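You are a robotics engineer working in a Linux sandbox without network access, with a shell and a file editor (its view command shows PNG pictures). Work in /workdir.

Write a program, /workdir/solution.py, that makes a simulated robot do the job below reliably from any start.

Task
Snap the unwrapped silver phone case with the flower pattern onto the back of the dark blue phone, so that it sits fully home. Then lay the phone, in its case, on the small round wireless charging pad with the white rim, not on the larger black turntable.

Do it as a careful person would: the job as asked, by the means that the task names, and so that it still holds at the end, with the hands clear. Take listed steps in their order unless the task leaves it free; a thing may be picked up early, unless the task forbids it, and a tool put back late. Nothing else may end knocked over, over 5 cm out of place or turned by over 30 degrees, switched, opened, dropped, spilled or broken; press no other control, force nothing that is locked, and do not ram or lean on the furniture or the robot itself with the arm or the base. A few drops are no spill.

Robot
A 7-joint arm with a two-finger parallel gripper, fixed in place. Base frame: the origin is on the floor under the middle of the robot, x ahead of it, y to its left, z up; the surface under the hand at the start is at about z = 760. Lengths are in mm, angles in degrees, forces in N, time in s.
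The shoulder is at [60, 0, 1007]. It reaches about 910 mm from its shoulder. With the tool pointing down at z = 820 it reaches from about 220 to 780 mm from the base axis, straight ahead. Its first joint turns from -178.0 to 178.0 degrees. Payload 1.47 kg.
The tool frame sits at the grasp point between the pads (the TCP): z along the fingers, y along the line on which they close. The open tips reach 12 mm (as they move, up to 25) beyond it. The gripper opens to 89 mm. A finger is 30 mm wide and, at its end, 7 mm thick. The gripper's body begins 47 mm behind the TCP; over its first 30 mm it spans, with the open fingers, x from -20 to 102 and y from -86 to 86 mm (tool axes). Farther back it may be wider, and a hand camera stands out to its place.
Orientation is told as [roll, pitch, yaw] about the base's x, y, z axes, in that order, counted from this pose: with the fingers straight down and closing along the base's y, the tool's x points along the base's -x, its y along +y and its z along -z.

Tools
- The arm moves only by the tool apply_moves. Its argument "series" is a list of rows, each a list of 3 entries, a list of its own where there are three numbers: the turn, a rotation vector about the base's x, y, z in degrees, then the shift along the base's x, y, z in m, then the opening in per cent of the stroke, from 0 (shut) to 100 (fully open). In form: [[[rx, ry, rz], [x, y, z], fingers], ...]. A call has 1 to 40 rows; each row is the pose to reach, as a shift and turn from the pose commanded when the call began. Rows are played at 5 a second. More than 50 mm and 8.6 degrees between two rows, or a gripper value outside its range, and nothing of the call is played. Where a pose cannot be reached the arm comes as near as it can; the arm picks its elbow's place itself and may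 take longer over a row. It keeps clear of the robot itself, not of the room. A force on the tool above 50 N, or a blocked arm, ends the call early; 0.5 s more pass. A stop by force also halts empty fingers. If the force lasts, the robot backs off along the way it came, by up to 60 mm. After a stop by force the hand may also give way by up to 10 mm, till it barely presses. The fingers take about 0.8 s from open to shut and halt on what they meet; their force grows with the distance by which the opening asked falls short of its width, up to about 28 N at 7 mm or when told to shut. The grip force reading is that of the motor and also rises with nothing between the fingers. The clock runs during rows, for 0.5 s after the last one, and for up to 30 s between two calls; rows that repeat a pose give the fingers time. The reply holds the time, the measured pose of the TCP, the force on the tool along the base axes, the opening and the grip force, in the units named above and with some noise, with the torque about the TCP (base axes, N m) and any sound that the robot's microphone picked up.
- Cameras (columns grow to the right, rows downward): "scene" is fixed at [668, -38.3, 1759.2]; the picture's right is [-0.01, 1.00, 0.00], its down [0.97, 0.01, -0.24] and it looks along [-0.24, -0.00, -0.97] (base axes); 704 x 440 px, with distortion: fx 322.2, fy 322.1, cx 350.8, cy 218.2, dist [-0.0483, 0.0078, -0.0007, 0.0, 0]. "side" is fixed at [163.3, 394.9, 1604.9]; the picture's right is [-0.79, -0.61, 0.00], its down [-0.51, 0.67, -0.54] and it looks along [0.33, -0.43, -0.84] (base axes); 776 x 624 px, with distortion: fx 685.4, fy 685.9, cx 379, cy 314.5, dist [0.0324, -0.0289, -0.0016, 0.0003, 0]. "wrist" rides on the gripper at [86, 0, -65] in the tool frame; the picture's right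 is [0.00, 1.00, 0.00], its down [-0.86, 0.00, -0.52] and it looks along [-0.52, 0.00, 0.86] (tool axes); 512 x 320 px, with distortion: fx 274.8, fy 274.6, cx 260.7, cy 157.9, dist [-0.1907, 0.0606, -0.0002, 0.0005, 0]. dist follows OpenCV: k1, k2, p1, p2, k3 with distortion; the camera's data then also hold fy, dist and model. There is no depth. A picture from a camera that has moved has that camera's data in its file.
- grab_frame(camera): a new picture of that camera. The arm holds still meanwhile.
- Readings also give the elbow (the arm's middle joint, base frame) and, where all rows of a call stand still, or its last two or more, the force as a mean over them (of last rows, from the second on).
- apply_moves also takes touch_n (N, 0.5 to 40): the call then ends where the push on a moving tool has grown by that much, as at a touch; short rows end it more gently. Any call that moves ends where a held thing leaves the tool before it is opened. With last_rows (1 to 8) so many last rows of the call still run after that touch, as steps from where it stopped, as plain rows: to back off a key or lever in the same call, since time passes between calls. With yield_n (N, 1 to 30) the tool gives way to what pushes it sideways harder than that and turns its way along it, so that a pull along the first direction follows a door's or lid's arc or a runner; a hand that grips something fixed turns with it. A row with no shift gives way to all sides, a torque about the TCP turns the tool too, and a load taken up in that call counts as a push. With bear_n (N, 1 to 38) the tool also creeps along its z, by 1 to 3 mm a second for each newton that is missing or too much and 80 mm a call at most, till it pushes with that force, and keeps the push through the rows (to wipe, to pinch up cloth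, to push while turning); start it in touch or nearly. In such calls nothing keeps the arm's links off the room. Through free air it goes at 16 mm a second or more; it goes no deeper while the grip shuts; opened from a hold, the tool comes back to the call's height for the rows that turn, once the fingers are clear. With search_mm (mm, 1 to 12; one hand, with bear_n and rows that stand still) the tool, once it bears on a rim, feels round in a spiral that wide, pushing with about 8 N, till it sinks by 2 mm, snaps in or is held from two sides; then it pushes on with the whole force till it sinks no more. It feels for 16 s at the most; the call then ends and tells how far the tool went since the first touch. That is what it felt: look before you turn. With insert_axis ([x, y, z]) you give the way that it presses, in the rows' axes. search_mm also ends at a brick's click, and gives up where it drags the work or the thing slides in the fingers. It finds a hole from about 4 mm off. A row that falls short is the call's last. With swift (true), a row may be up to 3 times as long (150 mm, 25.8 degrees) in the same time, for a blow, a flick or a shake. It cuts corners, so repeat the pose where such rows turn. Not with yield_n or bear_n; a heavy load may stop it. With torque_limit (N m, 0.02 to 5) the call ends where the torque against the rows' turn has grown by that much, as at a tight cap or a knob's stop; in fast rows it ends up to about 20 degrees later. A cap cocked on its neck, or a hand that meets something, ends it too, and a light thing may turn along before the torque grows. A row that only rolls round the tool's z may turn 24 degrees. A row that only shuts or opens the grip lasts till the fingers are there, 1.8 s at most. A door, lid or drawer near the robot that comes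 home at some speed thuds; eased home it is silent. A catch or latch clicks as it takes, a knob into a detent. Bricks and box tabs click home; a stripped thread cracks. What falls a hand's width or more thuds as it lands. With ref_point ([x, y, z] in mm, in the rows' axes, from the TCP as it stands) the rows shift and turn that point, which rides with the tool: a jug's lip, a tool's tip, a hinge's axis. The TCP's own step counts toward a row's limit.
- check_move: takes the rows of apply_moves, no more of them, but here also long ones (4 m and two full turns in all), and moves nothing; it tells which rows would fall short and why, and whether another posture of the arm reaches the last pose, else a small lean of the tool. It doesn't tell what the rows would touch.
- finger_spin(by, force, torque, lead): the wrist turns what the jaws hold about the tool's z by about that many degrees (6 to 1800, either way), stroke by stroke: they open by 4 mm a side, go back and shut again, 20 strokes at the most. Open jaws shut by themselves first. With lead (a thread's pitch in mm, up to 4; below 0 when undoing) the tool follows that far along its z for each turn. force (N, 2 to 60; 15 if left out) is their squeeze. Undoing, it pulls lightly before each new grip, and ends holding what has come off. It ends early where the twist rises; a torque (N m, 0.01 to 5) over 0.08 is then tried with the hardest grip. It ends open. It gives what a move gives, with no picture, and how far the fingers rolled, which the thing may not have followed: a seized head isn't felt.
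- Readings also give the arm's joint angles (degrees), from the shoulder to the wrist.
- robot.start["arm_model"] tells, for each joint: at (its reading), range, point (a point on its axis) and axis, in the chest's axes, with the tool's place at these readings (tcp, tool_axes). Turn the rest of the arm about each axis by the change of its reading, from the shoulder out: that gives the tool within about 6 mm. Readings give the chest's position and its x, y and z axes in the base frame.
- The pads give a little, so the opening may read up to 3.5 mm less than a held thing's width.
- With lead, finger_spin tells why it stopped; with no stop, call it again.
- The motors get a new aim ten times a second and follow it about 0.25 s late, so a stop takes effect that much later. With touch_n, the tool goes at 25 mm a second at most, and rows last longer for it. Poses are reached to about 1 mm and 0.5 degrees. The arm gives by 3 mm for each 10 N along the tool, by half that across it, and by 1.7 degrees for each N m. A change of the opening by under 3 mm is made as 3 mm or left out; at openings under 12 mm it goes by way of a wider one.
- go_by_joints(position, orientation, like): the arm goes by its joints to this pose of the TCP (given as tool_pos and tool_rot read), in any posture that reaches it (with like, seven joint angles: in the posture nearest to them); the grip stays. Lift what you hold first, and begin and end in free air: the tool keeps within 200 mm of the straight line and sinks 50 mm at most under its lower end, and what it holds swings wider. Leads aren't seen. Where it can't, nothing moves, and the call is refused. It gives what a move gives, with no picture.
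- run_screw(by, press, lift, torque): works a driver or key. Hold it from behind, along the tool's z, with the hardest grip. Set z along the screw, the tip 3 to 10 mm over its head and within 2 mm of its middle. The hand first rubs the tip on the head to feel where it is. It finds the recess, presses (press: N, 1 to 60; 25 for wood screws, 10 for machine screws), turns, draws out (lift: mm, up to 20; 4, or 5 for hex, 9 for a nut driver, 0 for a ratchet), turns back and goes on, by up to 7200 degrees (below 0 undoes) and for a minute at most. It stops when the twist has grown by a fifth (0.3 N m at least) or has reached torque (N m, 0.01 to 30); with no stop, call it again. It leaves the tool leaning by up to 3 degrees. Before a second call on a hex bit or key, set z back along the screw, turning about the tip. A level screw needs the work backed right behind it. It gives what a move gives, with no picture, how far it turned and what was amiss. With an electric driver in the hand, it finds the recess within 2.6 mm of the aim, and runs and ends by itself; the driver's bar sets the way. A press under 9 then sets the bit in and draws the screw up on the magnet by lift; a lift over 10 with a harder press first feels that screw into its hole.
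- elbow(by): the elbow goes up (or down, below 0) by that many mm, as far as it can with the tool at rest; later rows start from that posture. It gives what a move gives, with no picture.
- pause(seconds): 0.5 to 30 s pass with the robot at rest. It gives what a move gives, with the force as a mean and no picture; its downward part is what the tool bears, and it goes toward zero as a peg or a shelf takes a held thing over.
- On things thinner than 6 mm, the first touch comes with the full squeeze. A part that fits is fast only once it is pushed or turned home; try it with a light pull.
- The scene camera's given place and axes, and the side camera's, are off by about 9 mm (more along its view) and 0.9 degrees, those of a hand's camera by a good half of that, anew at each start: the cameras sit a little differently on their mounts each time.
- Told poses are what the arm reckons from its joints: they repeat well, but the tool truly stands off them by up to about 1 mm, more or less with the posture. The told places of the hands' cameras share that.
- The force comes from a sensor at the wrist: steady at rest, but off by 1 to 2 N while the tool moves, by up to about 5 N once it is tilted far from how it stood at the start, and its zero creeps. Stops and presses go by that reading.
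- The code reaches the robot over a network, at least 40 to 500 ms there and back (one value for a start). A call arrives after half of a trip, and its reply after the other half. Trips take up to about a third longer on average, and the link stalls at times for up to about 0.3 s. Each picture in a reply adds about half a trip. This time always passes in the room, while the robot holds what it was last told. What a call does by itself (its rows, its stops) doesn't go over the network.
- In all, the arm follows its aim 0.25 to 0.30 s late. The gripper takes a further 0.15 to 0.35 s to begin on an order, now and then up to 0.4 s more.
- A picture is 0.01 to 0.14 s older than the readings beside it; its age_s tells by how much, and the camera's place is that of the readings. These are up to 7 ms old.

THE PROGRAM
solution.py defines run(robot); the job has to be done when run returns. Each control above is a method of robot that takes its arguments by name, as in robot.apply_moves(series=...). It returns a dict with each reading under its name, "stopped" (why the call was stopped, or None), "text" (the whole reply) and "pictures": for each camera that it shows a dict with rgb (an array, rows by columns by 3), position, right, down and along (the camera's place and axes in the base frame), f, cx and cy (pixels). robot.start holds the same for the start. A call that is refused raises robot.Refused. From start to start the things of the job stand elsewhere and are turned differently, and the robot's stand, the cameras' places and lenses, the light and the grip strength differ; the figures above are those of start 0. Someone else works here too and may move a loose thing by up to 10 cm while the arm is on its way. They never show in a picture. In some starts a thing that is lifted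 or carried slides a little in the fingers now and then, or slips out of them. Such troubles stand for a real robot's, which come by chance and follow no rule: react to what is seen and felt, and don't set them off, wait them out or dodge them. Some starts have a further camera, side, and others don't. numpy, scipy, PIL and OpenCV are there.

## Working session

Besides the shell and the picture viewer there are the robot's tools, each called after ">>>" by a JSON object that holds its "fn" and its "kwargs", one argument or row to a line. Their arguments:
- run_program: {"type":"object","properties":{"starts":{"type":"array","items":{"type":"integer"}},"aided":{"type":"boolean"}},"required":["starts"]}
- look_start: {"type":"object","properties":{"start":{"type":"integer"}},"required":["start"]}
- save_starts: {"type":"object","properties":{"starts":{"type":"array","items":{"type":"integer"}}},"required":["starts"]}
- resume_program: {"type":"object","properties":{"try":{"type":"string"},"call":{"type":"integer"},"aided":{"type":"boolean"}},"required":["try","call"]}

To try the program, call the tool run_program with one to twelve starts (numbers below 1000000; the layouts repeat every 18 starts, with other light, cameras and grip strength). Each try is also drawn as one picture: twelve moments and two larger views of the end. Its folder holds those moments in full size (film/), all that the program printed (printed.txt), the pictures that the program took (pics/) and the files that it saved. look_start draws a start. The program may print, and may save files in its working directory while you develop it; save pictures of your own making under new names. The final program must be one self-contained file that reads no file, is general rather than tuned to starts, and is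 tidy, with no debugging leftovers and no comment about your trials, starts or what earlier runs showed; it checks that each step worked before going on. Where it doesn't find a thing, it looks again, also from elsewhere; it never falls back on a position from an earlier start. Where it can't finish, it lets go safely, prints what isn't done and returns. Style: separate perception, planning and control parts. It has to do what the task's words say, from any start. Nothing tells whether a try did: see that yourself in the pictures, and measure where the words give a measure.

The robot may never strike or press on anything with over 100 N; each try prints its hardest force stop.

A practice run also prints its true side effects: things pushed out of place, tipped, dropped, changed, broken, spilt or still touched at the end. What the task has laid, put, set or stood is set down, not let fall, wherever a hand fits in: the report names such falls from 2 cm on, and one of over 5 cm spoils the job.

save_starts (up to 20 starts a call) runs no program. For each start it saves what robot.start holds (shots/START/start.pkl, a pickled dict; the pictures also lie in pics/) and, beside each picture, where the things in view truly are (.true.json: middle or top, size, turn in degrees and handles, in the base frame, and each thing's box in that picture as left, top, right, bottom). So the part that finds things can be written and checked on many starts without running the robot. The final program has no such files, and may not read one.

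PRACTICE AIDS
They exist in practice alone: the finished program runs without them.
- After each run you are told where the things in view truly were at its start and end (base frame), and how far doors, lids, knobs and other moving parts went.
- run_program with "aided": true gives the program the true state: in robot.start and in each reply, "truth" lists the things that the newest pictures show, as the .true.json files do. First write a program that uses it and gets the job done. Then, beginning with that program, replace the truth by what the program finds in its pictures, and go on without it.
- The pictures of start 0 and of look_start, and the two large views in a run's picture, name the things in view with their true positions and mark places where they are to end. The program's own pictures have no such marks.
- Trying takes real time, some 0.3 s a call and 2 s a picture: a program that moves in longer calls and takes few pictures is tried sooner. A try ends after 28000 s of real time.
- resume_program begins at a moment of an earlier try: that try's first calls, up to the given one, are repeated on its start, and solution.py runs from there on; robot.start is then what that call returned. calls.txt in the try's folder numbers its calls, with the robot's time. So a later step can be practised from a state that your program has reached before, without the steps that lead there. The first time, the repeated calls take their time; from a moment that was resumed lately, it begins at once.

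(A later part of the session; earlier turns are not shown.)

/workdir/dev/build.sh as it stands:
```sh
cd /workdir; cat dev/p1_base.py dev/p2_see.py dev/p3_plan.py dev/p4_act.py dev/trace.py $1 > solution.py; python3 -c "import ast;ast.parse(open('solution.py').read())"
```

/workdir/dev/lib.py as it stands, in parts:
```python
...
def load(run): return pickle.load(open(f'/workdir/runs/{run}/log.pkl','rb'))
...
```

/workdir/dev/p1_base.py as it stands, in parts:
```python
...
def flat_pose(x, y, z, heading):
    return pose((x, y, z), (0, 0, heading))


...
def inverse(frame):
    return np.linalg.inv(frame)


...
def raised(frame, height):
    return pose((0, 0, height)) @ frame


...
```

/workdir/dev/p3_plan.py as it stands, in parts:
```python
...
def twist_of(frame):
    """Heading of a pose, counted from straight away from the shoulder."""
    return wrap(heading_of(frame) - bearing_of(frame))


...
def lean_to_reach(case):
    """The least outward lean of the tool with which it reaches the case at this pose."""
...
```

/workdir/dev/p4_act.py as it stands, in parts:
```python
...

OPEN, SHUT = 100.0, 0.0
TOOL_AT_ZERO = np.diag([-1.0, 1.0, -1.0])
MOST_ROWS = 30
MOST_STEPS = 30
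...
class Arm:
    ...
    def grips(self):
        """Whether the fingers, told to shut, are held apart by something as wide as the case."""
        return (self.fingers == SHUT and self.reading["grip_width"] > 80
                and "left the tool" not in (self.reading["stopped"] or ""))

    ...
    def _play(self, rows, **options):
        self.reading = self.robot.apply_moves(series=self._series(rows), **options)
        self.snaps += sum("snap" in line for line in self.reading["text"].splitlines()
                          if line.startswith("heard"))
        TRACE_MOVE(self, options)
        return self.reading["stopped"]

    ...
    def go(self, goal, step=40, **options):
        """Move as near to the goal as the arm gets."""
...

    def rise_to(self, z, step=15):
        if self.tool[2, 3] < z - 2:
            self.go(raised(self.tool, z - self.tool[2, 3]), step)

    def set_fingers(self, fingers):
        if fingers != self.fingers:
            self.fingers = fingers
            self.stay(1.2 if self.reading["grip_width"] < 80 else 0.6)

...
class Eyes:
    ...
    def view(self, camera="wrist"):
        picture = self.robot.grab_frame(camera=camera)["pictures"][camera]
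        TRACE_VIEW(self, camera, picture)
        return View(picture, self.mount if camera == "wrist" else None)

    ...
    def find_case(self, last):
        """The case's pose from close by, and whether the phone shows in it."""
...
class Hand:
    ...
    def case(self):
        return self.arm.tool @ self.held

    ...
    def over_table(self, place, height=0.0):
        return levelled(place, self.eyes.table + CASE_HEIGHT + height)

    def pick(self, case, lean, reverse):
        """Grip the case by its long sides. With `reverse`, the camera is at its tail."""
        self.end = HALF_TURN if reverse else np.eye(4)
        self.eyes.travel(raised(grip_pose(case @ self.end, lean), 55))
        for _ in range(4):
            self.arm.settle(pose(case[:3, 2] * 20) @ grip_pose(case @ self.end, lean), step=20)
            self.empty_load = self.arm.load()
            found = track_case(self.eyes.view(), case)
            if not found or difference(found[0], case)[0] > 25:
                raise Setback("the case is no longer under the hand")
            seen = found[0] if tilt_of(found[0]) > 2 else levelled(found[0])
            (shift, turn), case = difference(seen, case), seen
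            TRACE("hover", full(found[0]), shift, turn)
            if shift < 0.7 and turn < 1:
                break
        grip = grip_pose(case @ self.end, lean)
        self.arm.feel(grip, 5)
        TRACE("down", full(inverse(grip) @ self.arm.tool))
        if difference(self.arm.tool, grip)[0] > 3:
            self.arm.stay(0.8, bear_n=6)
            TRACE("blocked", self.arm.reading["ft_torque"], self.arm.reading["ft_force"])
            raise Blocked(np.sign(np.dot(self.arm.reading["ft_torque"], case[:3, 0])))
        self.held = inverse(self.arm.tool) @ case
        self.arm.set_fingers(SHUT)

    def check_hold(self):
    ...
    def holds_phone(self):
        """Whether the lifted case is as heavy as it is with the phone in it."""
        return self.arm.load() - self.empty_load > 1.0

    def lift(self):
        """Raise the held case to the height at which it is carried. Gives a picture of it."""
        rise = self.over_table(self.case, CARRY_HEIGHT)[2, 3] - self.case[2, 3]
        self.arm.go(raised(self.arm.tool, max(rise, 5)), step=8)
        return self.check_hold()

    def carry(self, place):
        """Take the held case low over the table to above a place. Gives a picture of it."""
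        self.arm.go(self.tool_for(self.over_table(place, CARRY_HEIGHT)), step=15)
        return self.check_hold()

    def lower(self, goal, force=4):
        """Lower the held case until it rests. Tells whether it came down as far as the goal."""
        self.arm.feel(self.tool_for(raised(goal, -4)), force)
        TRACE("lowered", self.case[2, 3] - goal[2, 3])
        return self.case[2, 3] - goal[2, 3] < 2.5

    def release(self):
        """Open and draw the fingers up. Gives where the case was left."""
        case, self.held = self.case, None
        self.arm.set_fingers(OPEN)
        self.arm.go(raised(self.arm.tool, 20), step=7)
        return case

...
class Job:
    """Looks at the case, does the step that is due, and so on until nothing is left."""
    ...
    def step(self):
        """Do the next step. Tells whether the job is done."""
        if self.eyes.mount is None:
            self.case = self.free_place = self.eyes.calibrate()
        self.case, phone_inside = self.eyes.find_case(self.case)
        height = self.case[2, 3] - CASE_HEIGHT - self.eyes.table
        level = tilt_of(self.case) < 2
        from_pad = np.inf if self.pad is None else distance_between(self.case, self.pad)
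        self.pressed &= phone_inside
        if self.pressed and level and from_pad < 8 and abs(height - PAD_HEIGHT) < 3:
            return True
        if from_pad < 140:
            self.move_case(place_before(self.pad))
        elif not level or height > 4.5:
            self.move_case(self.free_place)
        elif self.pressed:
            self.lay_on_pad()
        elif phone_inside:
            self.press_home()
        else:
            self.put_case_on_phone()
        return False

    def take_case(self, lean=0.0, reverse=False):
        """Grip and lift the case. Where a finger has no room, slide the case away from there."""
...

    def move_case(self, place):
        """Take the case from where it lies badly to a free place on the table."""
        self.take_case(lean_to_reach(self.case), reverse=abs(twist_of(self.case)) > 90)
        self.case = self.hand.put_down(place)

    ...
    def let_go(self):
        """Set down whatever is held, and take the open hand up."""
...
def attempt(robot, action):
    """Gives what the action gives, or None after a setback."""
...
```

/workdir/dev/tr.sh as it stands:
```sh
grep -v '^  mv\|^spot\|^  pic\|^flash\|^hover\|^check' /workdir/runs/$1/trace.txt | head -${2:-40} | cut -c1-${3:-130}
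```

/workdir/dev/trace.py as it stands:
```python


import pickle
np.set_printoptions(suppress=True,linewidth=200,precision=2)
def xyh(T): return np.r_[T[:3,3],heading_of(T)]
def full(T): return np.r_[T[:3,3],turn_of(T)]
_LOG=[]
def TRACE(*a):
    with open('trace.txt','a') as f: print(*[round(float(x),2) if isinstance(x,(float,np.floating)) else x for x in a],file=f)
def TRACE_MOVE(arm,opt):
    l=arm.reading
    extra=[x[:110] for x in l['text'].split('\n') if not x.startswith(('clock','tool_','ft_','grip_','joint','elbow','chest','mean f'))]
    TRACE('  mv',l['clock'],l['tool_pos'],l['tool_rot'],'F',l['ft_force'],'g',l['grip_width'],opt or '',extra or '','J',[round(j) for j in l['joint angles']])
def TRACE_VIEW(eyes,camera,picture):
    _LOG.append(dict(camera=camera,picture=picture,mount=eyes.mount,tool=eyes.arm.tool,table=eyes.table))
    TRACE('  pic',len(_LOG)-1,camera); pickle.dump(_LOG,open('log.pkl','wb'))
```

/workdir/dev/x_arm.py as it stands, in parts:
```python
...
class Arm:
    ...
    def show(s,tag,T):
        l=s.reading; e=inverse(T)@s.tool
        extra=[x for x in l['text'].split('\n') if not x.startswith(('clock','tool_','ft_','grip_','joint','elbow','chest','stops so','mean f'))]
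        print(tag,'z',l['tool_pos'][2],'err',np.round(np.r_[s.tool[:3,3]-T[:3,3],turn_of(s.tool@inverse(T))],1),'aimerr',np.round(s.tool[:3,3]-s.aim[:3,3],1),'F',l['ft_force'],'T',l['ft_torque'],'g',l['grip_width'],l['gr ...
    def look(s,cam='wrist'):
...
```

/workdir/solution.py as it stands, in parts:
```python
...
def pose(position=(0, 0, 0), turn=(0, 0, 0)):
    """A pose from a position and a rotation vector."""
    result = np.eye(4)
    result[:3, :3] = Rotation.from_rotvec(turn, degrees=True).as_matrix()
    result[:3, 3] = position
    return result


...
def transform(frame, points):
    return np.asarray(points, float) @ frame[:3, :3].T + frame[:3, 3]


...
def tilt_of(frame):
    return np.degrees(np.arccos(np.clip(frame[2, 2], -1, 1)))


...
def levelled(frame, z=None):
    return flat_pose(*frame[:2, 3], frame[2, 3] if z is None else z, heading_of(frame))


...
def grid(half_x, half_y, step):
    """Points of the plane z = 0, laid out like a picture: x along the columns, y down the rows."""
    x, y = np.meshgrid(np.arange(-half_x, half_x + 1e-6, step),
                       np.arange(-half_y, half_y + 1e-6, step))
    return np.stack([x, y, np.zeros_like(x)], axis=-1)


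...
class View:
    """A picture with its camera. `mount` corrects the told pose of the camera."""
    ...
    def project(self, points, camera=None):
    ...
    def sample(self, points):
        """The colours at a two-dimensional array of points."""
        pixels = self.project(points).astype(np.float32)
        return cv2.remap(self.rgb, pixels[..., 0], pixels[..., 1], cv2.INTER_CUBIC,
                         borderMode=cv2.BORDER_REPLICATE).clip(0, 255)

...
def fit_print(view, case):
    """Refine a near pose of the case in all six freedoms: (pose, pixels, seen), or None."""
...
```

View /workdir/dev/a14.png

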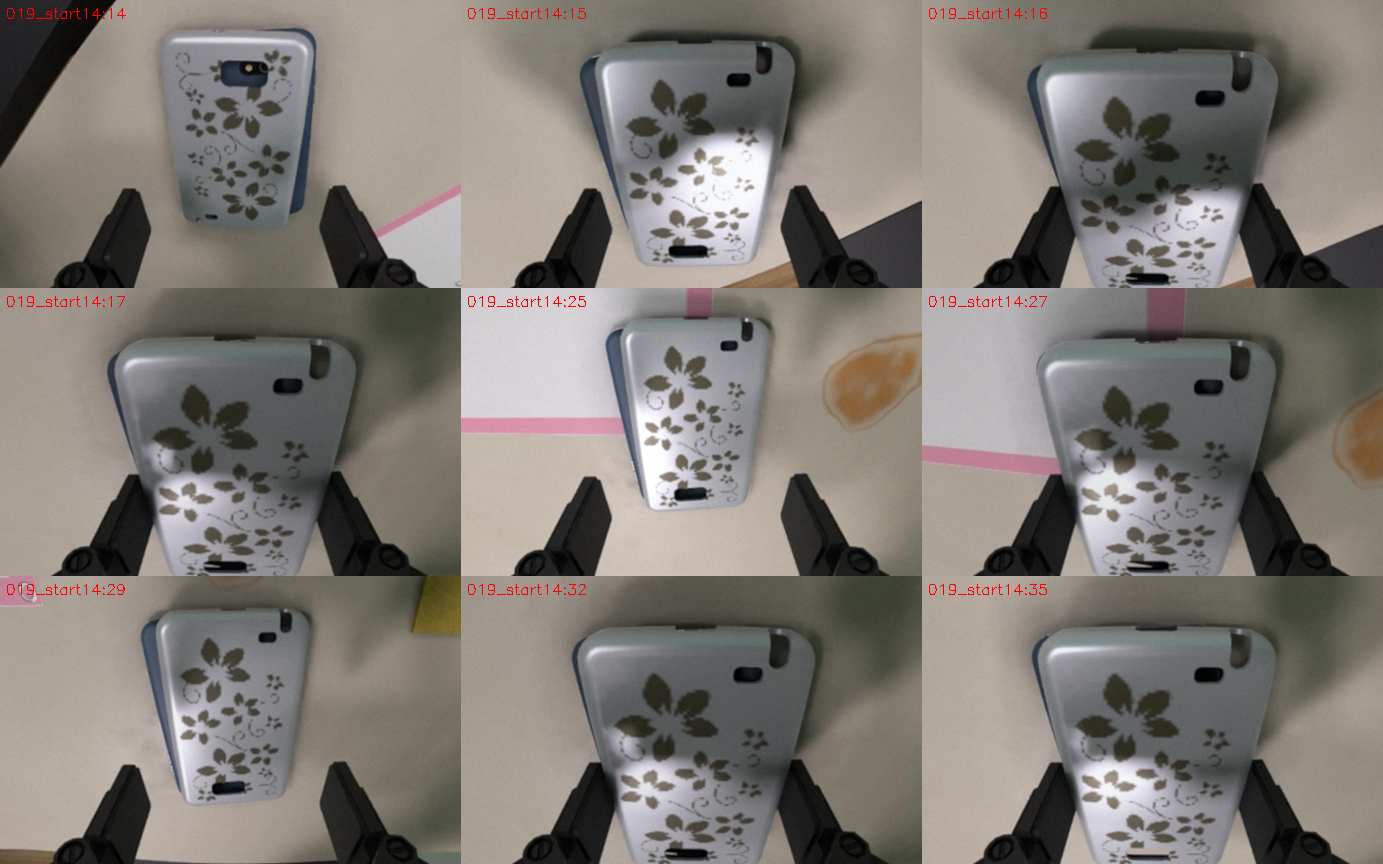

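```bash
cd /workdir && cat dev/lib.py | head -30; cat > dev/g14.py <<'EOF'
import sys,pickle; sys.path.insert(0,'/workdir')
import numpy as np, cv2
from solution import *
np.set_printoptions(suppress=True,precision=2,linewidth=160)
L=pickle.load(open('runs/019_start14/log.pkl','rb'))
for i,g in ((14,[305.37,219.93,778.72,-2.6,-5.7,139.96]),(15,[304.99,219.74,778.58,-2.88,-6.85,139.88]),(25,[489.29,207.82,778.8,0.18,8.17,-178.13]),(29,[399.96,77.51,778.59,0.24,8.57,-177.16])):
    e=L[i]; v=View(e['picture'],e['mount']); c=fit_print(v,pose(g[:3],g[3:]))[0]
    print(i,'tilt',tilt_of(c),'table',e['table'])
    for p in ((74,43),(74,-43),(-74,43),(-74,-43)):
        q=transform(c,(*p,-11.5)); print('  corner',p,q,v.project(q))
    # top view in the plane of the phone's back
    f=levelled(c,e['table']+9)
    im=v.sample(transform(f,grid(100,70,0.25))).astype(np.uint8)[...,::-1].copy()
    cv2.imwrite(f'dev/top{i}.png',im)
cv2.imwrite('dev/a14b.png',np.vstack([np.hstack([cv2.imread(f'dev/top{i}.png') for i in r]) for r in ((14,15),(25,29))]))
EOF
python3 dev/g14.py; grep -n -B1 -A3 '117.1\|151.1' runs/019_start14/trace.txt | cut -c1-120
```

```text
import pickle,json,time,glob,os
exec(open('/workdir/dev/p1_base.py').read()+open('/workdir/dev/p2_see.py').read())
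np.set_printoptions(suppress=True,linewidth=170,precision=2)
def load(run): return pickle.load(open(f'/workdir/runs/{run}/log.pkl','rb'))
def xyh(T): return np.r_[T[:3,3],heading_of(T)]

def TRACE(*a): print(*a)
14 tilt 4.81848099609937 table 760.3465874514151
  corner (74, 43) [221.82 235.28 763.16] [179.68  35.03]
  corner (74, -43) [276.82 301.   770.37] [348.21  37.22]
  corner (-74, 43) [335.27 140.23 764.15] [206.24 239.01]
  corner (-74, -43) [390.27 205.96 771.36] [317.05 246.61]
15 tilt 5.720613549826199 table 760.3465874514151
  corner (74, 43) [221.59 235.35 762.49] [324.07 281.75]
  corner (74, -43) [276.56 300.93 771.05] [197.42 283.53]
  corner (-74, 43) [334.98 140.23 763.22] [367.78  48.93]
  corner (-74, -43) [389.95 205.82 771.78] [150.1   50.64]
25 tilt 5.251181265527572 table 760.3465874514151
  corner (74, 43) [416.59 163.91 763.17] [314.27 233.13]
  corner (74, -43) [414.06 249.51 771.03] [206.24 240.27]
  corner (-74, 43) [564.53 168.24 763.66] [340.37  34.69]
  corner (-74, -43) [562.   253.84 771.53] [176.37  37.1 ]
29 tilt 5.54291614299314 table 760.3465874514151
  corner (74, 43) [328.02  32.49 762.63] [314.08 238.31]
  corner (74, -43) [324.07 117.99 770.93] [204.39 246.81]
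  corner (-74, 43) [475.87  39.25 763.35] [340.53  37.38]
  corner (-74, -43) [471.91 124.76 771.65] [171.83  40.7 ]
113-held [ 0.73  0.35 -0.86  0.07 -0.3   0.13] 20 86.0
114:  mv 117.1 [394.4, 120.6, 798.2] [-0.9, 0.8, -178.2] F [-1.2, -0.4, 11.6] g 60.0  ['stopped in row 10: the held thin
115-  mv 120.8 [394.6, 121.1, 798.6] [-0.9, 0.4, -177.9] F [0.0, 0.2, 0.1] g 88.8   J [19, -3, 1, 153, 2, 29, 16]
116-  mv 122.1 [392.3, 120.1, 813.8] [-0.9, 0.5, -177.9] F [-0.2, 0.3, -0.1] g 88.8   J [19, -6, 1, 153, 2, 32, 16]
117-  mv 123.0 [392.3, 120.0, 825.6] [-0.9, 0.5, -178.0] F [0.2, 0.6, 0.1] g 88.8   J [18, -8, 1, 152, 2, 35, 16]
--
153-held [-0.02 -0.21  0.15  0.09 -0.17  0.09] 24 86.0
154:  mv 151.1 [465.9, 121.4, 793.1] [0.0, 0.0, -178.6] F [-0.6, 0.3, 0.0] g 74.0  ['stopped in row 9: the held thing le
155-  mv 154.2 [465.6, 121.6, 793.3] [0.0, 0.1, -178.8] F [0.0, 0.1, 0.0] g 88.8   J [15, 9, 1, 138, 0, 32, 16]
156-  mv 155.5 [465.7, 121.7, 813.0] [-0.1, 0.1, -178.8] F [-0.1, 0.0, 0.0] g 88.8   J [15, 6, 1, 138, 0, 36, 16]
157-  mv 156.4 [465.6, 121.5, 825.6] [-0.1, 0.1, -178.8] F [-0.1, 0.0, 0.3] g 88.8   J [15, 4, 1, 138, 0, 38, 16]
```

View /workdir/dev/a14b.png

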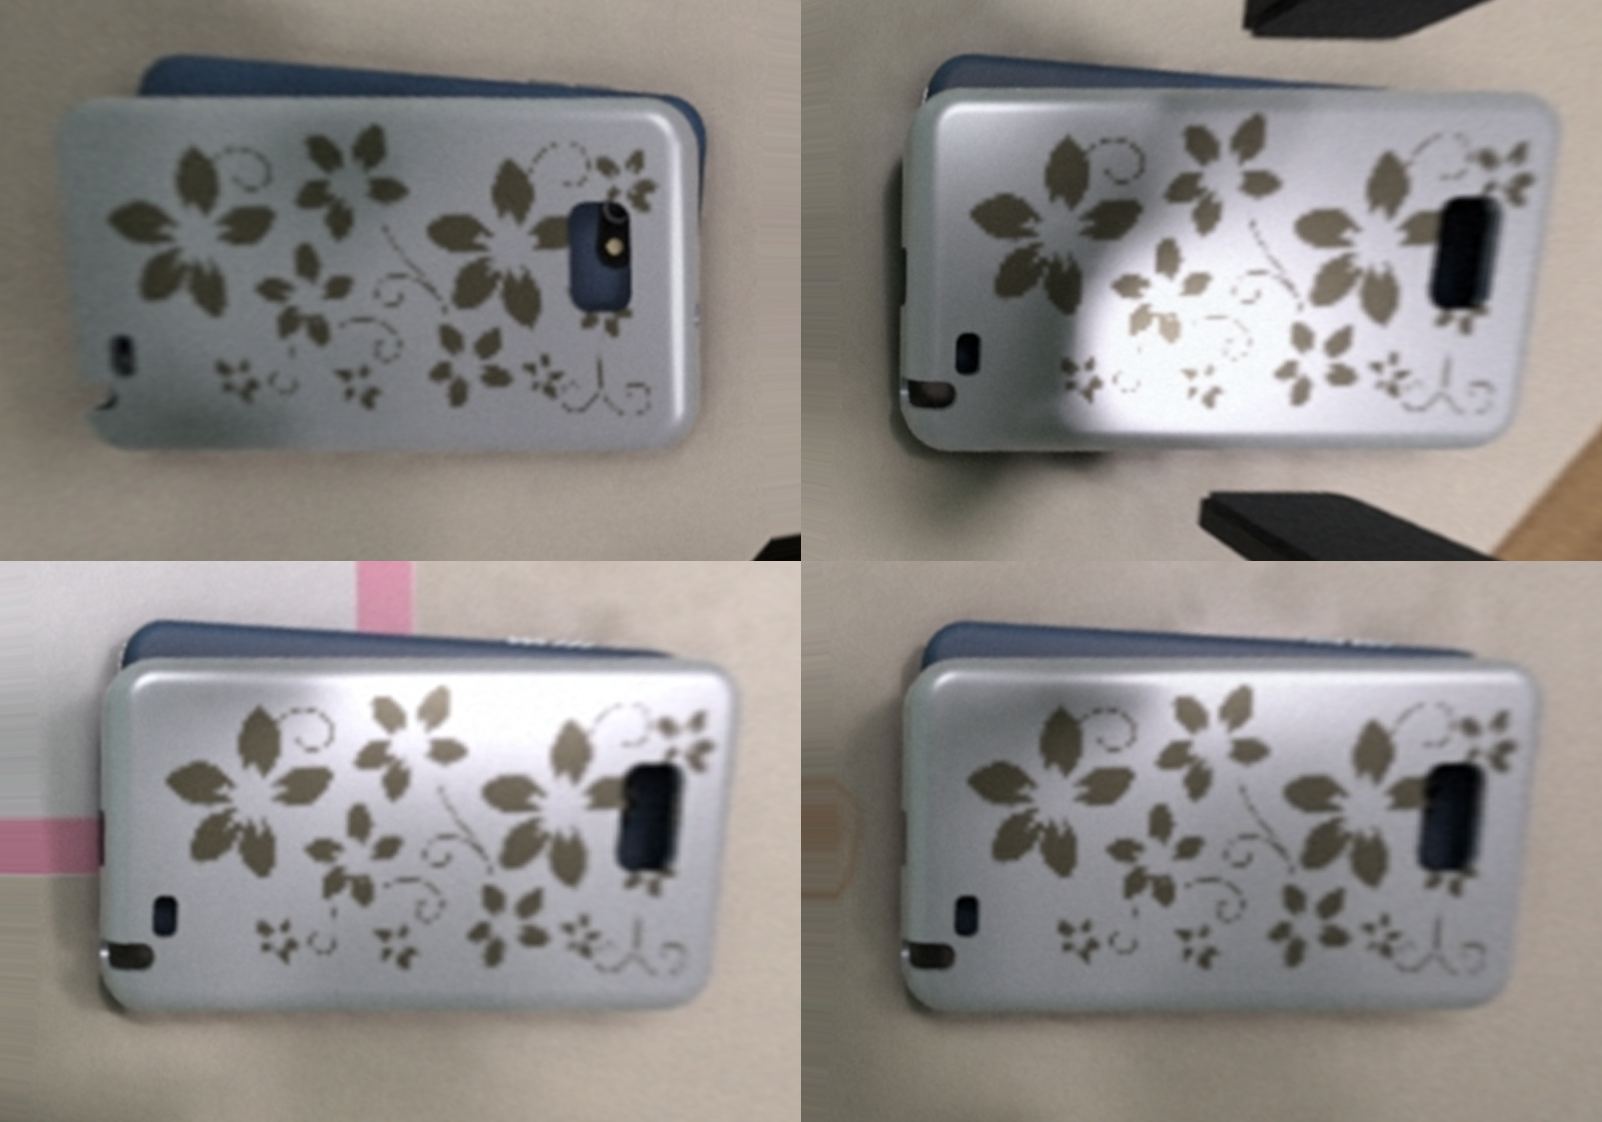

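```bash
cd /workdir && sed -n 28,56p runs/019_start14/calls.txt | cut -c1-140; for r in 15 16 100 110 117; do echo == $r; grep '^case\|^phone\|left the' runs/019_start$r/trace.txt | cut -c1-110; done; cat dev/x_rec.py | head -40
```

```text
28 42.1 s apply_moves
29 44.0 s apply_moves
30 45.3 s apply_moves
31 45.5 s grab_frame
32 50.6 s apply_moves
33 54.3 s apply_moves
34 55.6 s apply_moves
35 56.5 s apply_moves
36 57.3 s apply_moves
37 57.5 s grab_frame
38 60.8 s apply_moves
39 60.9 s grab_frame
40 66.6 s apply_moves
41 67.9 s apply_moves
42 69.2 s pause
43 69.3 s grab_frame
44 71.6 s apply_moves
45 73.5 s apply_moves
46 74.6 s apply_moves
47 74.7 s grab_frame
48 77.6 s apply_moves
49 77.7 s grab_frame
50 79.4 s apply_moves
51 80.3 s apply_moves
52 80.5 s grab_frame
53 83.1 s apply_moves
54 83.2 s grab_frame
55 84.9 s apply_moves
56 85.8 s apply_moves
== 15
case [370.    49.8  770.86  -0.06   0.18  -0.09]
phone 0.72 [552.85 253.21 768.49 104.91] 0.99 True
case [553.19 253.49 771.8    0.36   0.23 -75.16]
case [554.84 253.77 770.79   0.4    0.22 -75.28]
case [ 799.76   80.09  779.58   -0.07   -0.23 -173.73]
== 16
case [370.34  49.69 772.53   0.03   0.07   0.24]
phone 0.64 [421.78 315.07 769.93   3.39] 1.0 True
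case [422.11 315.39 774.03   0.17   0.16   3.21]
case [424.06 316.71 772.99   0.16   0.14   3.25]
  mv 99.5 [426.2, 316.5, 795.1] [0.0, 10.2, -177.0] F [0.0, -0.3, 0.0] g 74.0  ['stopped in row 3: the held th
case [422.94 316.49 772.93   0.13   0.12   2.96]
case [799.61  80.51 782.23  -0.02   0.01   6.52]
== 100
case [370.46  50.04 770.44   0.02   0.03   0.07]
phone 0.67 [437.16 328.61 767.85 147.12] 1.0 True
case [483.43 362.59 776.43  -5.2    3.69 -36.27]
  mv 96.6 [458.3, 288.4, 798.8] [3.9, -1.1, 153.0] F [0.9, 1.4, 4.7] g 41.2  ['stopped in row 6: the held thin
case [430.4  254.69 770.61   0.22   0.01 -23.29]
phone 0.61 [449.41 350.08 767.85 -27.22] 1.0 True
case [450.   351.3  771.54   0.19  -0.   -27.01]
case [450.81 352.38 770.58   0.27  -0.   -27.07]
case [802.03  81.1  778.88  -0.04   0.12   6.03]
== 110
case [420.87  49.86 771.83   0.07   0.19  -0.12]
phone 0.72 [620.63  64.14 769.51 118.56] 0.99 True
case [619.93  64.16 773.3   -0.16   0.09 118.46]
case [622.66  63.94 771.85  -0.13   0.08 118.44]
case [ 850.55   80.24  781.44    0.09    0.14 -173.86]
== 117
case [370.18  99.56 771.11  -0.     0.23   0.28]
phone 0.7 [378.97 342.34 768.74 153.27] 1.0 True
case [378.46 342.52 772.19  -0.21   0.16 153.23]
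case [380.1  343.84 771.19  -0.19   0.17 153.08]
  mv 124.0 [430.7, 280.3, 799.2] [0.0, 11.3, 152.8] F [-2.9, -3.5, 15.5] g 15.9  ['stopped in row 6: the held 
case [405.89 316.81 771.04  -0.2    0.12 154.28]
case [ 799.89  128.95  780.12   -0.3    -0.07 -170.34]

def rounds(robot, job, n):
    for _ in range(n):
        done = attempt(robot, job.step)
        if done: return True
        attempt(robot, job.let_go)
def note(s): print('##', s); TRACE('##', s)
def drop_at(job, rel):
    for _ in range(4):
        try: return drop_at1(job, rel)
        except Setback as e: print('harness', e); job.let_go()
def drop_at1(job, rel):
    job.case,_ = job.eyes.find_case(job.case)
    job.take_case()
    job.hand.carry(job.phone @ rel)
    job.hand.lower(job.hand.over_table(job.phone @ rel))
    job.case = job.hand.release()
def run(robot):
    job = Job(robot); eyes=job.eyes; hand=job.hand
    job.case = job.free_place = eyes.calibrate()
    job.phone = eyes.find_phone(None)
    note('against the side')
    drop_at(job, pose((0, -105, 0)))
    job.case,_ = eyes.find_case(job.case)
    hand.slide(job.case, 32*job.phone[:3,1])
    for _ in range(6):
        job.case, inside = eyes.find_case(job.case)
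        if inside: break
        rounds(robot, job, 1)
    note('unsnapped lift')
    job.pressed = True
    rounds(robot, job, 2)
    note('upright')
    r = job.arm.reaches; job.arm.reaches = lambda g: False
    rounds(robot, job, 1); job.arm.reaches = r
    note('pad moved')
    p = eyes.pad_has_moved; eyes.pad_has_moved = lambda: True
    rounds(robot, job, 1); eyes.pad_has_moved = p
    note('finish')
    print(rounds(robot, job, 5))
```

```bash
cd /workdir && cp dev/p4_act.py dev/p4_v19.py && python3 - <<'EOF'
p='dev/p4_act.py'; s=open(p).read()
s=s.replace('''OPEN, SHUT = 100.0, 0.0
''','''OPEN, SHUT = 100.0, 0.0
CLAMPED = 85.0                   # full force on the case, but little way left if it slips out
''')
s=s.replace('''        """Whether the fingers, told to shut, are held apart by something as wide as the case."""
        return (self.fingers == SHUT and self.reading["grip_width"] > 80''','''        """Whether the clamping fingers are held apart by something as wide as the case."""
        return (self.fingers == CLAMPED and self.reading["grip_width"] > 80''')
s=s.replace('''        self.held = inverse(self.arm.tool) @ case
        self.arm.set_fingers(SHUT)
''','''        self.held = inverse(self.arm.tool) @ case
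        self.arm.set_fingers(CLAMPED)
''')
s=s.replace('''    def release(self):
''','''    def shed_phone(self):
        """Lever out a phone that is jammed askew in the held case: press both down level."""
        for force in (10, 16, 22):
            if not self.holds_phone():
                return
            self.carry(self.front)
            self.lower(self.over_table(self.front), force)
            self.lift()

    def release(self):
''')
s=s.replace('''        elif not level or height > 4.5:
            self.move_case(self.free_place)
''','''        elif not level or height > 4.5:
            self.move_case(self.free_place, bare=not phone_inside)
''')
s=s.replace('''    def move_case(self, place):
        """Take the case from where it lies badly to a free place on the table."""
        self.take_case(lean_to_reach(self.case), reverse=abs(twist_of(self.case)) > 90)
''','''    def move_case(self, place, bare=False):
        """Take the case from where it lies badly to a free place; if `bare`, without the phone."""
        self.take_case(lean_to_reach(self.case), reverse=abs(twist_of(self.case)) > 90)
        if bare:
            self.hand.shed_phone()
''')
open(p,'w').write(s)
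s=open('dev/trace.py').read()
s=s.replace("'g',l['grip_width'],","'g',l['grip_width'],l['grip_force'],")
open('dev/trace.py','w').write(s)
EOF
cat > dev/x_res14.py <<'EOF'

def run(robot):
    robot.start.setdefault("pictures", {})
    job = Job(robot); eyes = job.eyes
    eyes.fixed = ["scene"]
    eyes.mount = pose((0.92, 2.1, -9.53), (0.25, -0.2, 0.04)); eyes.table = 760.35
    job.free_place = flat_pose(369.81, 100.03, 771.85, 1.15)
    job.case = flat_pose(305.37, 219.93, 778.7, 140)
    for _ in range(MOST_STEPS):
        done = attempt(robot, job.step)
        if done: break
        attempt(robot, job.let_go)
    print(done)
EOF
sh dev/build.sh dev/x_res14.py
```

```text
(no output)
```

>>> {"fn": "resume_program", "kwargs": {
  "try": "019_start14",
  "call": 36
}}

```text
start 14: the program ran to its end; ended at 340 s after 220 calls; force stops 0; side effects: none; picture: runs/020_start14/film.png
truly, at the start (base frame, mm): phone middle [331.0, 248.0, 765.0], turned 49.0 degrees; charging pad top [800.0, 130.0, 769.0], turned -90.0 degrees; spray pump middle [525.0, -285.0, 891.0], slid to -0.0 (shut 0.0, open 6.0); microfibre cloth middle [544.0, -102.0, 761.0], its own corners [[468.0, -36.0, 761.0], [479.0, -174.0, 761.0], [616.0, -167.0, 761.0], [605.0, -30.0, 761.0]], 100% lying open; screen cleaner spray middle [525.0, -285.0, 819.0], turned -90.0 degrees; printer 7 key middle [666.0, -208.0, 813.0], slid to -0.0 (shut 0.0, open 2.0); silver flower phone case middle [370.0, 100.0, 766.0], turned -90.0 degrees; printer 8 key middle [666.0, -236.0, 813.0], slid to -0.0 (shut 0.0, open 2.0); turntable power key middle [682.0, -45.0, 776.0], slid to -0.0 (shut 0.0, open 2.0); printer 4 key middle [691.0, -208.0, 813.0], slid to -0.0 (shut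 0.0, open 2.0); printer 9 key middle [666.0, -264.0, 813.0], slid to -0.0 (shut 0.0, open 2.0); printer 5 key middle [691.0, -236.0, 813.0], slid to -0.0 (shut 0.0, open 2.0); printer 1 key middle [716.0, -208.0, 813.0], slid to -0.0 (shut 0.0, open 2.0); printer print key middle [666.0, -292.0, 813.0], slid to -0.0 (shut 0.0, open 2.0); printer 6 key middle [691.0, -264.0, 813.0], slid to -0.0 (shut 0.0, open 2.0); printer 2 key middle [716.0, -236.0, 813.0], slid to -0.0 (shut 0.0, open 2.0)
truly, at the end (base frame, mm): phone middle [800.0, 132.0, 774.0], turned 99.0 degrees; charging pad top [800.0, 130.0, 769.0], turned -90.0 degrees; silver flower phone case middle [800.0, 132.0, 775.0], turned 99.0 degrees; wireless charging pad middle [800.0, 130.0, 764.0], turned -90.0 degrees; wireless charging pad cord middle [916.0, 132.0, 786.0]; wireless charging pad plug middle [954.0, 130.0, 880.0], turned -90.0 degrees; turntable platter middle [760.0, -45.0, 796.0], turned to -0.0 degrees (shut 0.0, open 360.0); display turntable middle [760.0, -45.0, 775.0], turned -90.0 degrees; display turntable cord middle [911.0, -42.0, 785.0]; display turntable plug middle [954.0, -45.0, 880.0], turned -90.0 degrees; clear argyle phone case middle [875.0, 409.0, 766.0], turned -88.0 degrees; empty case bag middle [869.0, 407.0, 760.0]; red flower phone case middle [716.0, 458.0, 767.0], turned -84.0 degrees; printer 1 key middle [716.0, -208.0, 813.0], slid to -0.0 (shut 0.0, open 2.0); microfibre cloth middle [544.0, -102.0, 761.0], its own corners [[468.0, -36.0, 761.0], [479.0, -174.0, 761.0], [616.0, -167.0, 761.0], [605.0, -30.0, 761.0]], 100% lying open; red flower case bag middle [713.0, 457.0, 767.0]
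truly, parts that move: spray pump slides from 0 (shut) to 6 (open) mm: -0 at the start, -0 to -0 on the way, -0 at the end; printer 7 key slides from 0 (shut) to 2 (open) mm: -0 at the start, -0 to -0 on the way, -0 at the end; printer 8 key slides from 0 (shut) to 2 (open) mm: -0 at the start, -0 to -0 on the way, -0 at the end; turntable power key slides from 0 (shut) to 2 (open) mm: -0 at the start, -0 to -0 on the way, -0 at the end; printer 4 key slides from 0 (shut) to 2 (open) mm: -0 at the start, -0 to -0 on the way, -0 at the end; printer 9 key slides from 0 (shut) to 2 (open) mm: -0 at the start, -0 to -0 on the way, -0 at the end; printer 5 key slides from 0 (shut) to 2 (open) mm: -0 at the start, -0 to -0 on the way, -0 at the end; printer 1 key slides from 0 (shut) to 2 (open) mm: -0 at the start, -0 to -0 on the way, -0 at the end
Setback: there is no free place for the case.
Setback: stopped in row 9: the held thing left the tool; the commanded pose is now the measured one.
Setback: stopped in row 8: the held thing left the tool; the commanded pose is now the measured one.
Setback: stopped in row 4: the held thing left the tool; the commanded pose is now the measured one.
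True
```

```bash
cd /workdir && grep -v '^spot\|^flash\|^hover\|^check\|^  pic\|^held' runs/020_start14/trace.txt | sed 's/  J \[.*//' | cut -c1-135 | sed -n 4,42p; echo; sh dev/tr.sh 020_start14 200 90 | grep -v '^held\|^down' | tail -n +17
```

```text
  mv 65.8 [304.9, 218.2, 801.2] [-4.6, 0.5, 140.0] F [-0.1, 0.5, -0.1] g 88.8 0.1 
  mv 66.7 [303.7, 218.0, 801.2] [-4.6, 0.6, 140.0] F [-0.2, 0.2, 0.0] g 88.8 0.2 
load [-0.1, 0.1, -0.1] [0.0, -0.02, 0.01]
  mv 70.3 [305.0, 219.8, 782.5] [-5.8, 0.1, 140.0] F [0.0, 0.1, -0.1] g 88.8 0.0 {'touch_n': 5}
down [ 0.15 -0.59 -0.55  0.02 -0.19  0.02]
  mv 72.2 [305.0, 219.8, 783.0] [-5.9, 0.2, 140.0] F [-0.3, 0.0, 1.1] g 86.0 25.4 
  mv 73.3 [304.8, 219.3, 792.0] [-5.8, 0.1, 139.9] F [-0.1, 0.1, -1.8] g 86.0 24.6 
load [0.0, 0.1, -1.6] [0.0, -0.05, 0.01]
  mv 75.8 [304.7, 219.8, 793.1] [-0.2, -0.1, 140.0] F [-0.1, 0.2, -1.3] g 86.0 25.5 
  mv 77.8 [305.9, 221.1, 787.4] [-0.4, 0.0, 139.9] F [0.0, 0.3, -0.5] g 86.0 25.1 {'touch_n': 10} ['stopped in row 5: the force on the 
lowered 10.65
  mv 78.7 [304.5, 220.2, 793.2] [-0.2, 0.0, 140.0] F [0.0, 0.1, -2.0] g 86.0 25.4 
load [-0.1, 0.4, -1.3] [-0.06, -0.05, 0.01]
  mv 81.2 [304.9, 220.3, 793.8] [0.3, -0.9, 140.0] F [0.0, 0.2, -1.4] g 86.0 25.1 
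  mv 83.9 [306.3, 220.5, 783.3] [-0.5, -0.6, 140.0] F [-0.4, 0.5, 0.2] g 85.5 24.9 {'touch_n': 16} ['stopped in row 8: the force on the
lowered 6.95
  mv 85.0 [305.4, 221.4, 792.9] [0.1, -0.3, 140.0] F [-0.1, 0.8, -1.6] g 85.5 24.6 
load [-0.1, 0.2, -1.6] [-0.03, -0.06, 0.01]
  mv 87.5 [305.2, 220.1, 791.8] [2.6, -0.8, 139.9] F [-0.4, 0.0, -1.3] g 85.5 25.0 
  mv 90.1 [307.5, 222.0, 784.0] [0.5, -0.7, 140.0] F [-0.1, 0.3, -1.5] g 85.5 25.5 {'touch_n': 22} ['stopped in row 8: the force on the
lowered 9.52
  mv 90.9 [307.9, 222.1, 791.2] [0.4, -0.7, 140.0] F [-0.4, 0.2, -1.3] g 85.5 25.2 
  mv 94.3 [370.4, 100.5, 791.4] [3.1, -1.0, -179.5] F [0.0, 0.4, -1.6] g 85.5 24.7 
  mv 96.2 [370.7, 101.0, 786.5] [3.0, -0.8, -179.4] F [-0.5, -0.3, 0.1] g 85.5 25.2 {'touch_n': 4} ['stopped in row 5: the force on the
lowered 12.19
  mv 97.1 [370.5, 101.0, 791.1] [3.1, -1.3, -179.9] F [-0.3, 0.0, -1.3] g 85.5 25.0 
  mv 99.7 [370.1, 210.9, 791.6] [2.6, -1.2, -179.6] F [-0.1, -0.1, -1.1] g 85.5 25.5 
  mv 101.6 [370.0, 211.1, 786.1] [2.7, -0.8, -179.6] F [0.2, 0.0, -0.6] g 85.5 25.6 {'touch_n': 4} ['stopped in row 5: the force on the
lowered 12.01
  mv 102.5 [369.9, 211.1, 790.9] [2.7, -0.9, -179.5] F [-0.5, 0.1, -1.5] g 85.5 25.5 
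  mv 105.7 [490.7, 99.9, 791.6] [2.7, -1.0, -179.5] F [-0.3, 0.3, -1.4] g 85.5 24.7 
  mv 107.5 [490.8, 101.0, 786.6] [2.8, -1.2, -179.5] F [-0.7, -0.1, 0.7] g 85.5 25.1 {'touch_n': 4} ['stopped in row 4: the force on th
lowered 11.97
  mv 108.4 [490.3, 100.9, 791.6] [2.9, -1.4, -179.5] F [-0.3, 0.2, -1.3] g 85.5 25.4 
  mv 111.0 [490.4, 211.2, 791.0] [3.3, -1.1, -179.7] F [-0.2, 0.1, -1.4] g 85.5 25.1 
  mv 112.9 [490.4, 211.0, 786.5] [3.0, -0.7, -179.6] F [-0.2, 0.3, -1.3] g 85.5 25.0 {'touch_n': 4} ['stopped in row 4: the force on th
lowered 12.25
  mv 113.8 [490.5, 211.1, 792.1] [3.0, -0.6, -179.7] F [-0.3, 0.3, -0.4] g 85.5 24.6 
  mv 115.6 [490.8, 211.3, 786.7] [3.2, -1.1, -179.6] F [-0.1, 0.0, -0.2] g 85.5 25.5 {'touch_n': 4} ['stopped in row 4: the force on th

case [ 407.82  128.37  776.61   -0.31   10.39 -175.74]
load [0.1, 0.1, 0.4] [0.0, 0.02, 0.01]
load [-0.1, 0.1, -0.1] [0.0, -0.02, 0.0]
lowered 0.63
case [ 370.53  101.12  772.38    0.06    0.66 -178.49]
phone 0.69 [478.38 212.37 769.35   5.59] 1.0 True
load [0.0, 0.0, 0.1] [0.0, 0.01, 0.01]
load [0.1, -0.1, 0.4] [0.02, 0.03, 0.01]
case [ 428.03  164.72  777.68    2.5     8.93 -176.18]
load [0.0, 0.0, 0.6] [0.01, 0.0, 0.0]
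load [0.0, 0.2, 0.0] [-0.02, 0.0, 0.0]
case [ 396.7   127.4   777.04    0.41    9.7  -175.12]
load [-0.1, 0.0, 0.2] [0.0, -0.01, 0.01]
load [0.1, 0.1, -0.1] [0.0, 0.02, 0.01]
lowered 0.12
case [ 370.41  103.6   772.34    0.11    0.61 -178.07]
phone 0.69 [ 465.24  205.2   769.35 -169.23] 0.97 True
load [0.1, 0.1, 0.5] [-0.02, 0.02, 0.01]
load [0.0, 0.2, 0.2] [-0.03, 0.01, 0.01]
lowered 0.74
case [ 465.9   205.59  773.21   -0.1     0.53 -169.36]
pressed 1
case [ 468.    206.74  772.04   -0.06    0.44 -169.33]
pad 0.4 [799.19 131.55 769.35   0.  ]
lean 12 True
load [0.2, 0.5, -0.1] [-0.07, 0.02, -0.01]
load [0.0, 0.4, -2.3] [-0.04, -0.01, -0.01]
lowered -0.26
case [ 799.38  132.49  780.8    -0.21    0.01 -170.02]
```

```bash
cd /workdir && cat > dev/x_res14b.py <<'EOF'

def run(robot):
    robot.start.setdefault("pictures", {})
    job = Job(robot); eyes = job.eyes; hand = job.hand; arm = job.arm
    eyes.fixed = ["scene"]
    eyes.mount = pose((0.92, 2.1, -9.53), (0.25, -0.2, 0.04)); eyes.table = 760.35
    job.free_place = flat_pose(369.81, 100.03, 771.85, 1.15)
    job.case = flat_pose(305.37, 219.93, 778.7, 140)
    job.case, _ = eyes.find_case(job.case)
    job.take_case(0, reverse=abs(twist_of(job.case)) > 90)
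    for k in range(7):
        l = arm.load() - hand.empty_load
        print(round(hand.case[2,3]-771.85,1), round(l,2), arm.reading['ft_torque'])
        eyes.view(); eyes.view('scene')
        if l < 0.7: break
        arm.go(raised(arm.tool, 6), step=3)
    job.let_go()
EOF
sh dev/build.sh dev/x_res14b.py
```

```text
(no output)
```

>>> {"fn": "resume_program", "kwargs": {
  "try": "019_start14",
  "call": 36
}}

```text
start 14: the program ran to its end; ended at 102 s after 44 calls; force stops 0; side effects: none; picture: runs/021_start14/film.png
truly, at the start (base frame, mm): phone middle [331.0, 248.0, 765.0], turned 49.0 degrees; charging pad top [800.0, 130.0, 769.0], turned -90.0 degrees; spray pump middle [525.0, -285.0, 891.0], slid to -0.0 (shut 0.0, open 6.0); microfibre cloth middle [544.0, -102.0, 761.0], its own corners [[468.0, -36.0, 761.0], [479.0, -174.0, 761.0], [616.0, -167.0, 761.0], [605.0, -30.0, 761.0]], 100% lying open; screen cleaner spray middle [525.0, -285.0, 819.0], turned -90.0 degrees; printer 7 key middle [666.0, -208.0, 813.0], slid to -0.0 (shut 0.0, open 2.0); silver flower phone case middle [370.0, 100.0, 766.0], turned -90.0 degrees; printer 8 key middle [666.0, -236.0, 813.0], slid to -0.0 (shut 0.0, open 2.0); turntable power key middle [682.0, -45.0, 776.0], slid to -0.0 (shut 0.0, open 2.0); printer 4 key middle [691.0, -208.0, 813.0], slid to -0.0 (shut 0.0, open 2.0); printer 9 key middle [666.0, -264.0, 813.0], slid to -0.0 (shut 0.0, open 2.0); printer 5 key middle [691.0, -236.0, 813.0], slid to -0.0 (shut 0.0, open 2.0); printer 1 key middle [716.0, -208.0, 813.0], slid to -0.0 (shut 0.0, open 2.0); printer print key middle [666.0, -292.0, 813.0], slid to -0.0 (shut 0.0, open 2.0); printer 6 key middle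 [691.0, -264.0, 813.0], slid to -0.0 (shut 0.0, open 2.0); printer 2 key middle [716.0, -236.0, 813.0], slid to -0.0 (shut 0.0, open 2.0)
truly, at the end (base frame, mm): phone middle [312.0, 230.0, 765.0], turned 53.0 degrees; charging pad top [800.0, 130.0, 769.0], turned -90.0 degrees; silver flower phone case middle [306.0, 220.0, 773.0], turned 49.0 degrees; microfibre cloth middle [544.0, -102.0, 761.0], its own corners [[468.0, -36.0, 761.0], [479.0, -174.0, 761.0], [616.0, -167.0, 761.0], [605.0, -30.0, 761.0]], 100% lying open
truly, parts that move: spray pump slides from 0 (shut) to 6 (open) mm: -0 at the start, -0 to -0 on the way, -0 at the end; printer 7 key slides from 0 (shut) to 2 (open) mm: -0 at the start, -0 to -0 on the way, -0 at the end; printer 8 key slides from 0 (shut) to 2 (open) mm: -0 at the start, -0 to -0 on the way, -0 at the end; turntable power key slides from 0 (shut) to 2 (open) mm: -0 at the start, -0 to -0 on the way, -0 at the end; printer 4 key slides from 0 (shut) to 2 (open) mm: -0 at the start, -0 to -0 on the way, -0 at the end; printer 9 key slides from 0 (shut) to 2 (open) mm: -0 at the start, -0 to -0 on the way, -0 at the end; printer 5 key slides from 0 (shut) to 2 (open) mm: -0 at the start, -0 to -0 on the way, -0 at the end; printer 1 key slides from 0 (shut) to 2 (open) mm: -0 at the start, -0 to -0 on the way, -0 at the end
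15.5 1.4 [-0.03, -0.03, 0.01]
21.4 2.2 [-0.01, 0.01, 0.0]
27.7 2.1 [-0.02, 0.0, 0.01]
33.6 2.2 [-0.03, 0.0, 0.0]
39.3 2.3 [-0.04, 0.01, 0.0]
45.3 2.0 [-0.04, -0.01, 0.0]
51.7 2.1 [-0.02, -0.02, 0.0]
```

```bash
cd /workdir && cat > dev/x_res14b.py <<'EOF'

def run(robot):
    robot.start.setdefault("pictures", {})
    job = Job(robot); eyes = job.eyes; hand = job.hand; arm = job.arm
    eyes.fixed = ["scene"]
    eyes.mount = pose((0.92, 2.1, -9.53), (0.25, -0.2, 0.04)); eyes.table = 760.35
    job.free_place = flat_pose(369.81, 100.03, 771.85, 1.15)
    job.case = flat_pose(305.37, 219.93, 778.7, 140)
    job.case, _ = eyes.find_case(job.case)
    job.take_case(0, reverse=abs(twist_of(job.case)) > 90)
    Z = np.zeros(3)
    def twist(a): return [(np.array([0,0,t*a]), Z) for t in (0,0.5,1,1,0.5,0,-0.5,-1,-1,-0.5,0,0.5,1,1,0.5,0,-0.5,-1,-1,-0.5,0)]
    def drag(d): return [(Z, t*d*hand.case[:3,1]) for t in (0,0.3,0.6,1,1,0.6,0.3,0,-0.3,-0.6,-1,-1,-0.6,-0.3,0)]
    for name, rows, f in (('twist', twist(6), 6), ('twist', twist(6), 12), ('drag', drag(12), 10)):
        hand.carry(hand.front)
        hand.lower(hand.over_table(hand.front), 4)
        st = arm._play(rows, bear_n=f)
        print(name, f, st, round(hand.case[2,3]-771.85,1), arm.reading['ft_torque'])
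        hand.lift()
        l = arm.load() - hand.empty_load
        print('  load', round(l,2))
        if l < 0.7: break
    job.let_go()
EOF
sh dev/build.sh dev/x_res14b.py
```

```text
(no output)
```

>>> {"fn": "resume_program", "kwargs": {
  "try": "019_start14",
  "call": 36
}}

```text
start 14: the program ran to its end; ended at 98 s after 28 calls; force stops 0; side effects: none; picture: runs/022_start14/film.png
truly, at the start (base frame, mm): phone middle [331.0, 248.0, 765.0], turned 49.0 degrees; charging pad top [800.0, 130.0, 769.0], turned -90.0 degrees; spray pump middle [525.0, -285.0, 891.0], slid to -0.0 (shut 0.0, open 6.0); microfibre cloth middle [544.0, -102.0, 761.0], its own corners [[468.0, -36.0, 761.0], [479.0, -174.0, 761.0], [616.0, -167.0, 761.0], [605.0, -30.0, 761.0]], 100% lying open; screen cleaner spray middle [525.0, -285.0, 819.0], turned -90.0 degrees; printer 7 key middle [666.0, -208.0, 813.0], slid to -0.0 (shut 0.0, open 2.0); silver flower phone case middle [370.0, 100.0, 766.0], turned -90.0 degrees; printer 8 key middle [666.0, -236.0, 813.0], slid to -0.0 (shut 0.0, open 2.0); turntable power key middle [682.0, -45.0, 776.0], slid to -0.0 (shut 0.0, open 2.0); printer 4 key middle [691.0, -208.0, 813.0], slid to -0.0 (shut 0.0, open 2.0); printer 9 key middle [666.0, -264.0, 813.0], slid to -0.0 (shut 0.0, open 2.0); printer 5 key middle [691.0, -236.0, 813.0], slid to -0.0 (shut 0.0, open 2.0); printer 1 key middle [716.0, -208.0, 813.0], slid to -0.0 (shut 0.0, open 2.0); printer print key middle [666.0, -292.0, 813.0], slid to -0.0 (shut 0.0, open 2.0); printer 6 key middle [691.0, -264.0, 813.0], slid to -0.0 (shut 0.0, open 2.0); printer 2 key middle [716.0, -236.0, 813.0], slid to -0.0 (shut 0.0, open 2.0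)
truly, at the end (base frame, mm): phone middle [313.0, 232.0, 765.0], turned 52.0 degrees; charging pad top [800.0, 130.0, 769.0], turned -90.0 degrees; silver flower phone case middle [304.0, 220.0, 771.0], turned 50.0 degrees; microfibre cloth middle [544.0, -102.0, 761.0], its own corners [[468.0, -36.0, 761.0], [479.0, -174.0, 761.0], [616.0, -167.0, 761.0], [605.0, -30.0, 761.0]], 100% lying open
truly, parts that move: spray pump slides from 0 (shut) to 6 (open) mm: -0 at the start, -0 to -0 on the way, -0 at the end; printer 7 key slides from 0 (shut) to 2 (open) mm: -0 at the start, -0 to -0 on the way, -0 at the end; printer 8 key slides from 0 (shut) to 2 (open) mm: -0 at the start, -0 to -0 on the way, -0 at the end; turntable power key slides from 0 (shut) to 2 (open) mm: -0 at the start, -0 to -0 on the way, -0 at the end; printer 4 key slides from 0 (shut) to 2 (open) mm: -0 at the start, -0 to -0 on the way, -0 at the end; printer 9 key slides from 0 (shut) to 2 (open) mm: -0 at the start, -0 to -0 on the way, -0 at the end; printer 5 key slides from 0 (shut) to 2 (open) mm: -0 at the start, -0 to -0 on the way, -0 at the end; printer 1 key slides from 0 (shut) to 2 (open) mm: -0 at the start, -0 to -0 on the way, -0 at the end
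twist 6 None 10.2 [0.28, -0.12, -0.12]
  load 1.6
twist 12 None 6.9 [0.35, -0.22, 0.01]
  load 0.4
```

```bash
cd /workdir && python3 - <<'EOF'
p='dev/p4_act.py'; s=open(p).read()
s=s.replace('''        """Lever out a phone that is jammed askew in the held case: press both down level."""
        for force in (10, 16, 22):
            if not self.holds_phone():
                return
            self.carry(self.front)
            self.lower(self.over_table(self.front), force)
            self.lift()
''','''        """Work a phone that is jammed askew loose from the held case, on the table."""
        for force in (10, 13, 16, 16):
            if not self.holds_phone():
                return
            self.carry(self.front)
            self.lower(self.over_table(self.front))
            self.arm.wiggle(6, force)
            self.lift()
''')
s=s.replace('''    def rise_to(self, z, step=15):
''','''    def wiggle(self, angle, force):
        """Twist to and fro about the upright while bearing down."""
        turns = angle * np.sin(np.linspace(0, 4 * np.pi, 21))
        self._play([(np.array([0, 0, turn]), np.zeros(3)) for turn in turns], bear_n=force)

    def rise_to(self, z, step=15):
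''')
open(p,'w').write(s)
EOF
sh dev/build.sh dev/x_res14.py
```

```text
(no output)
```

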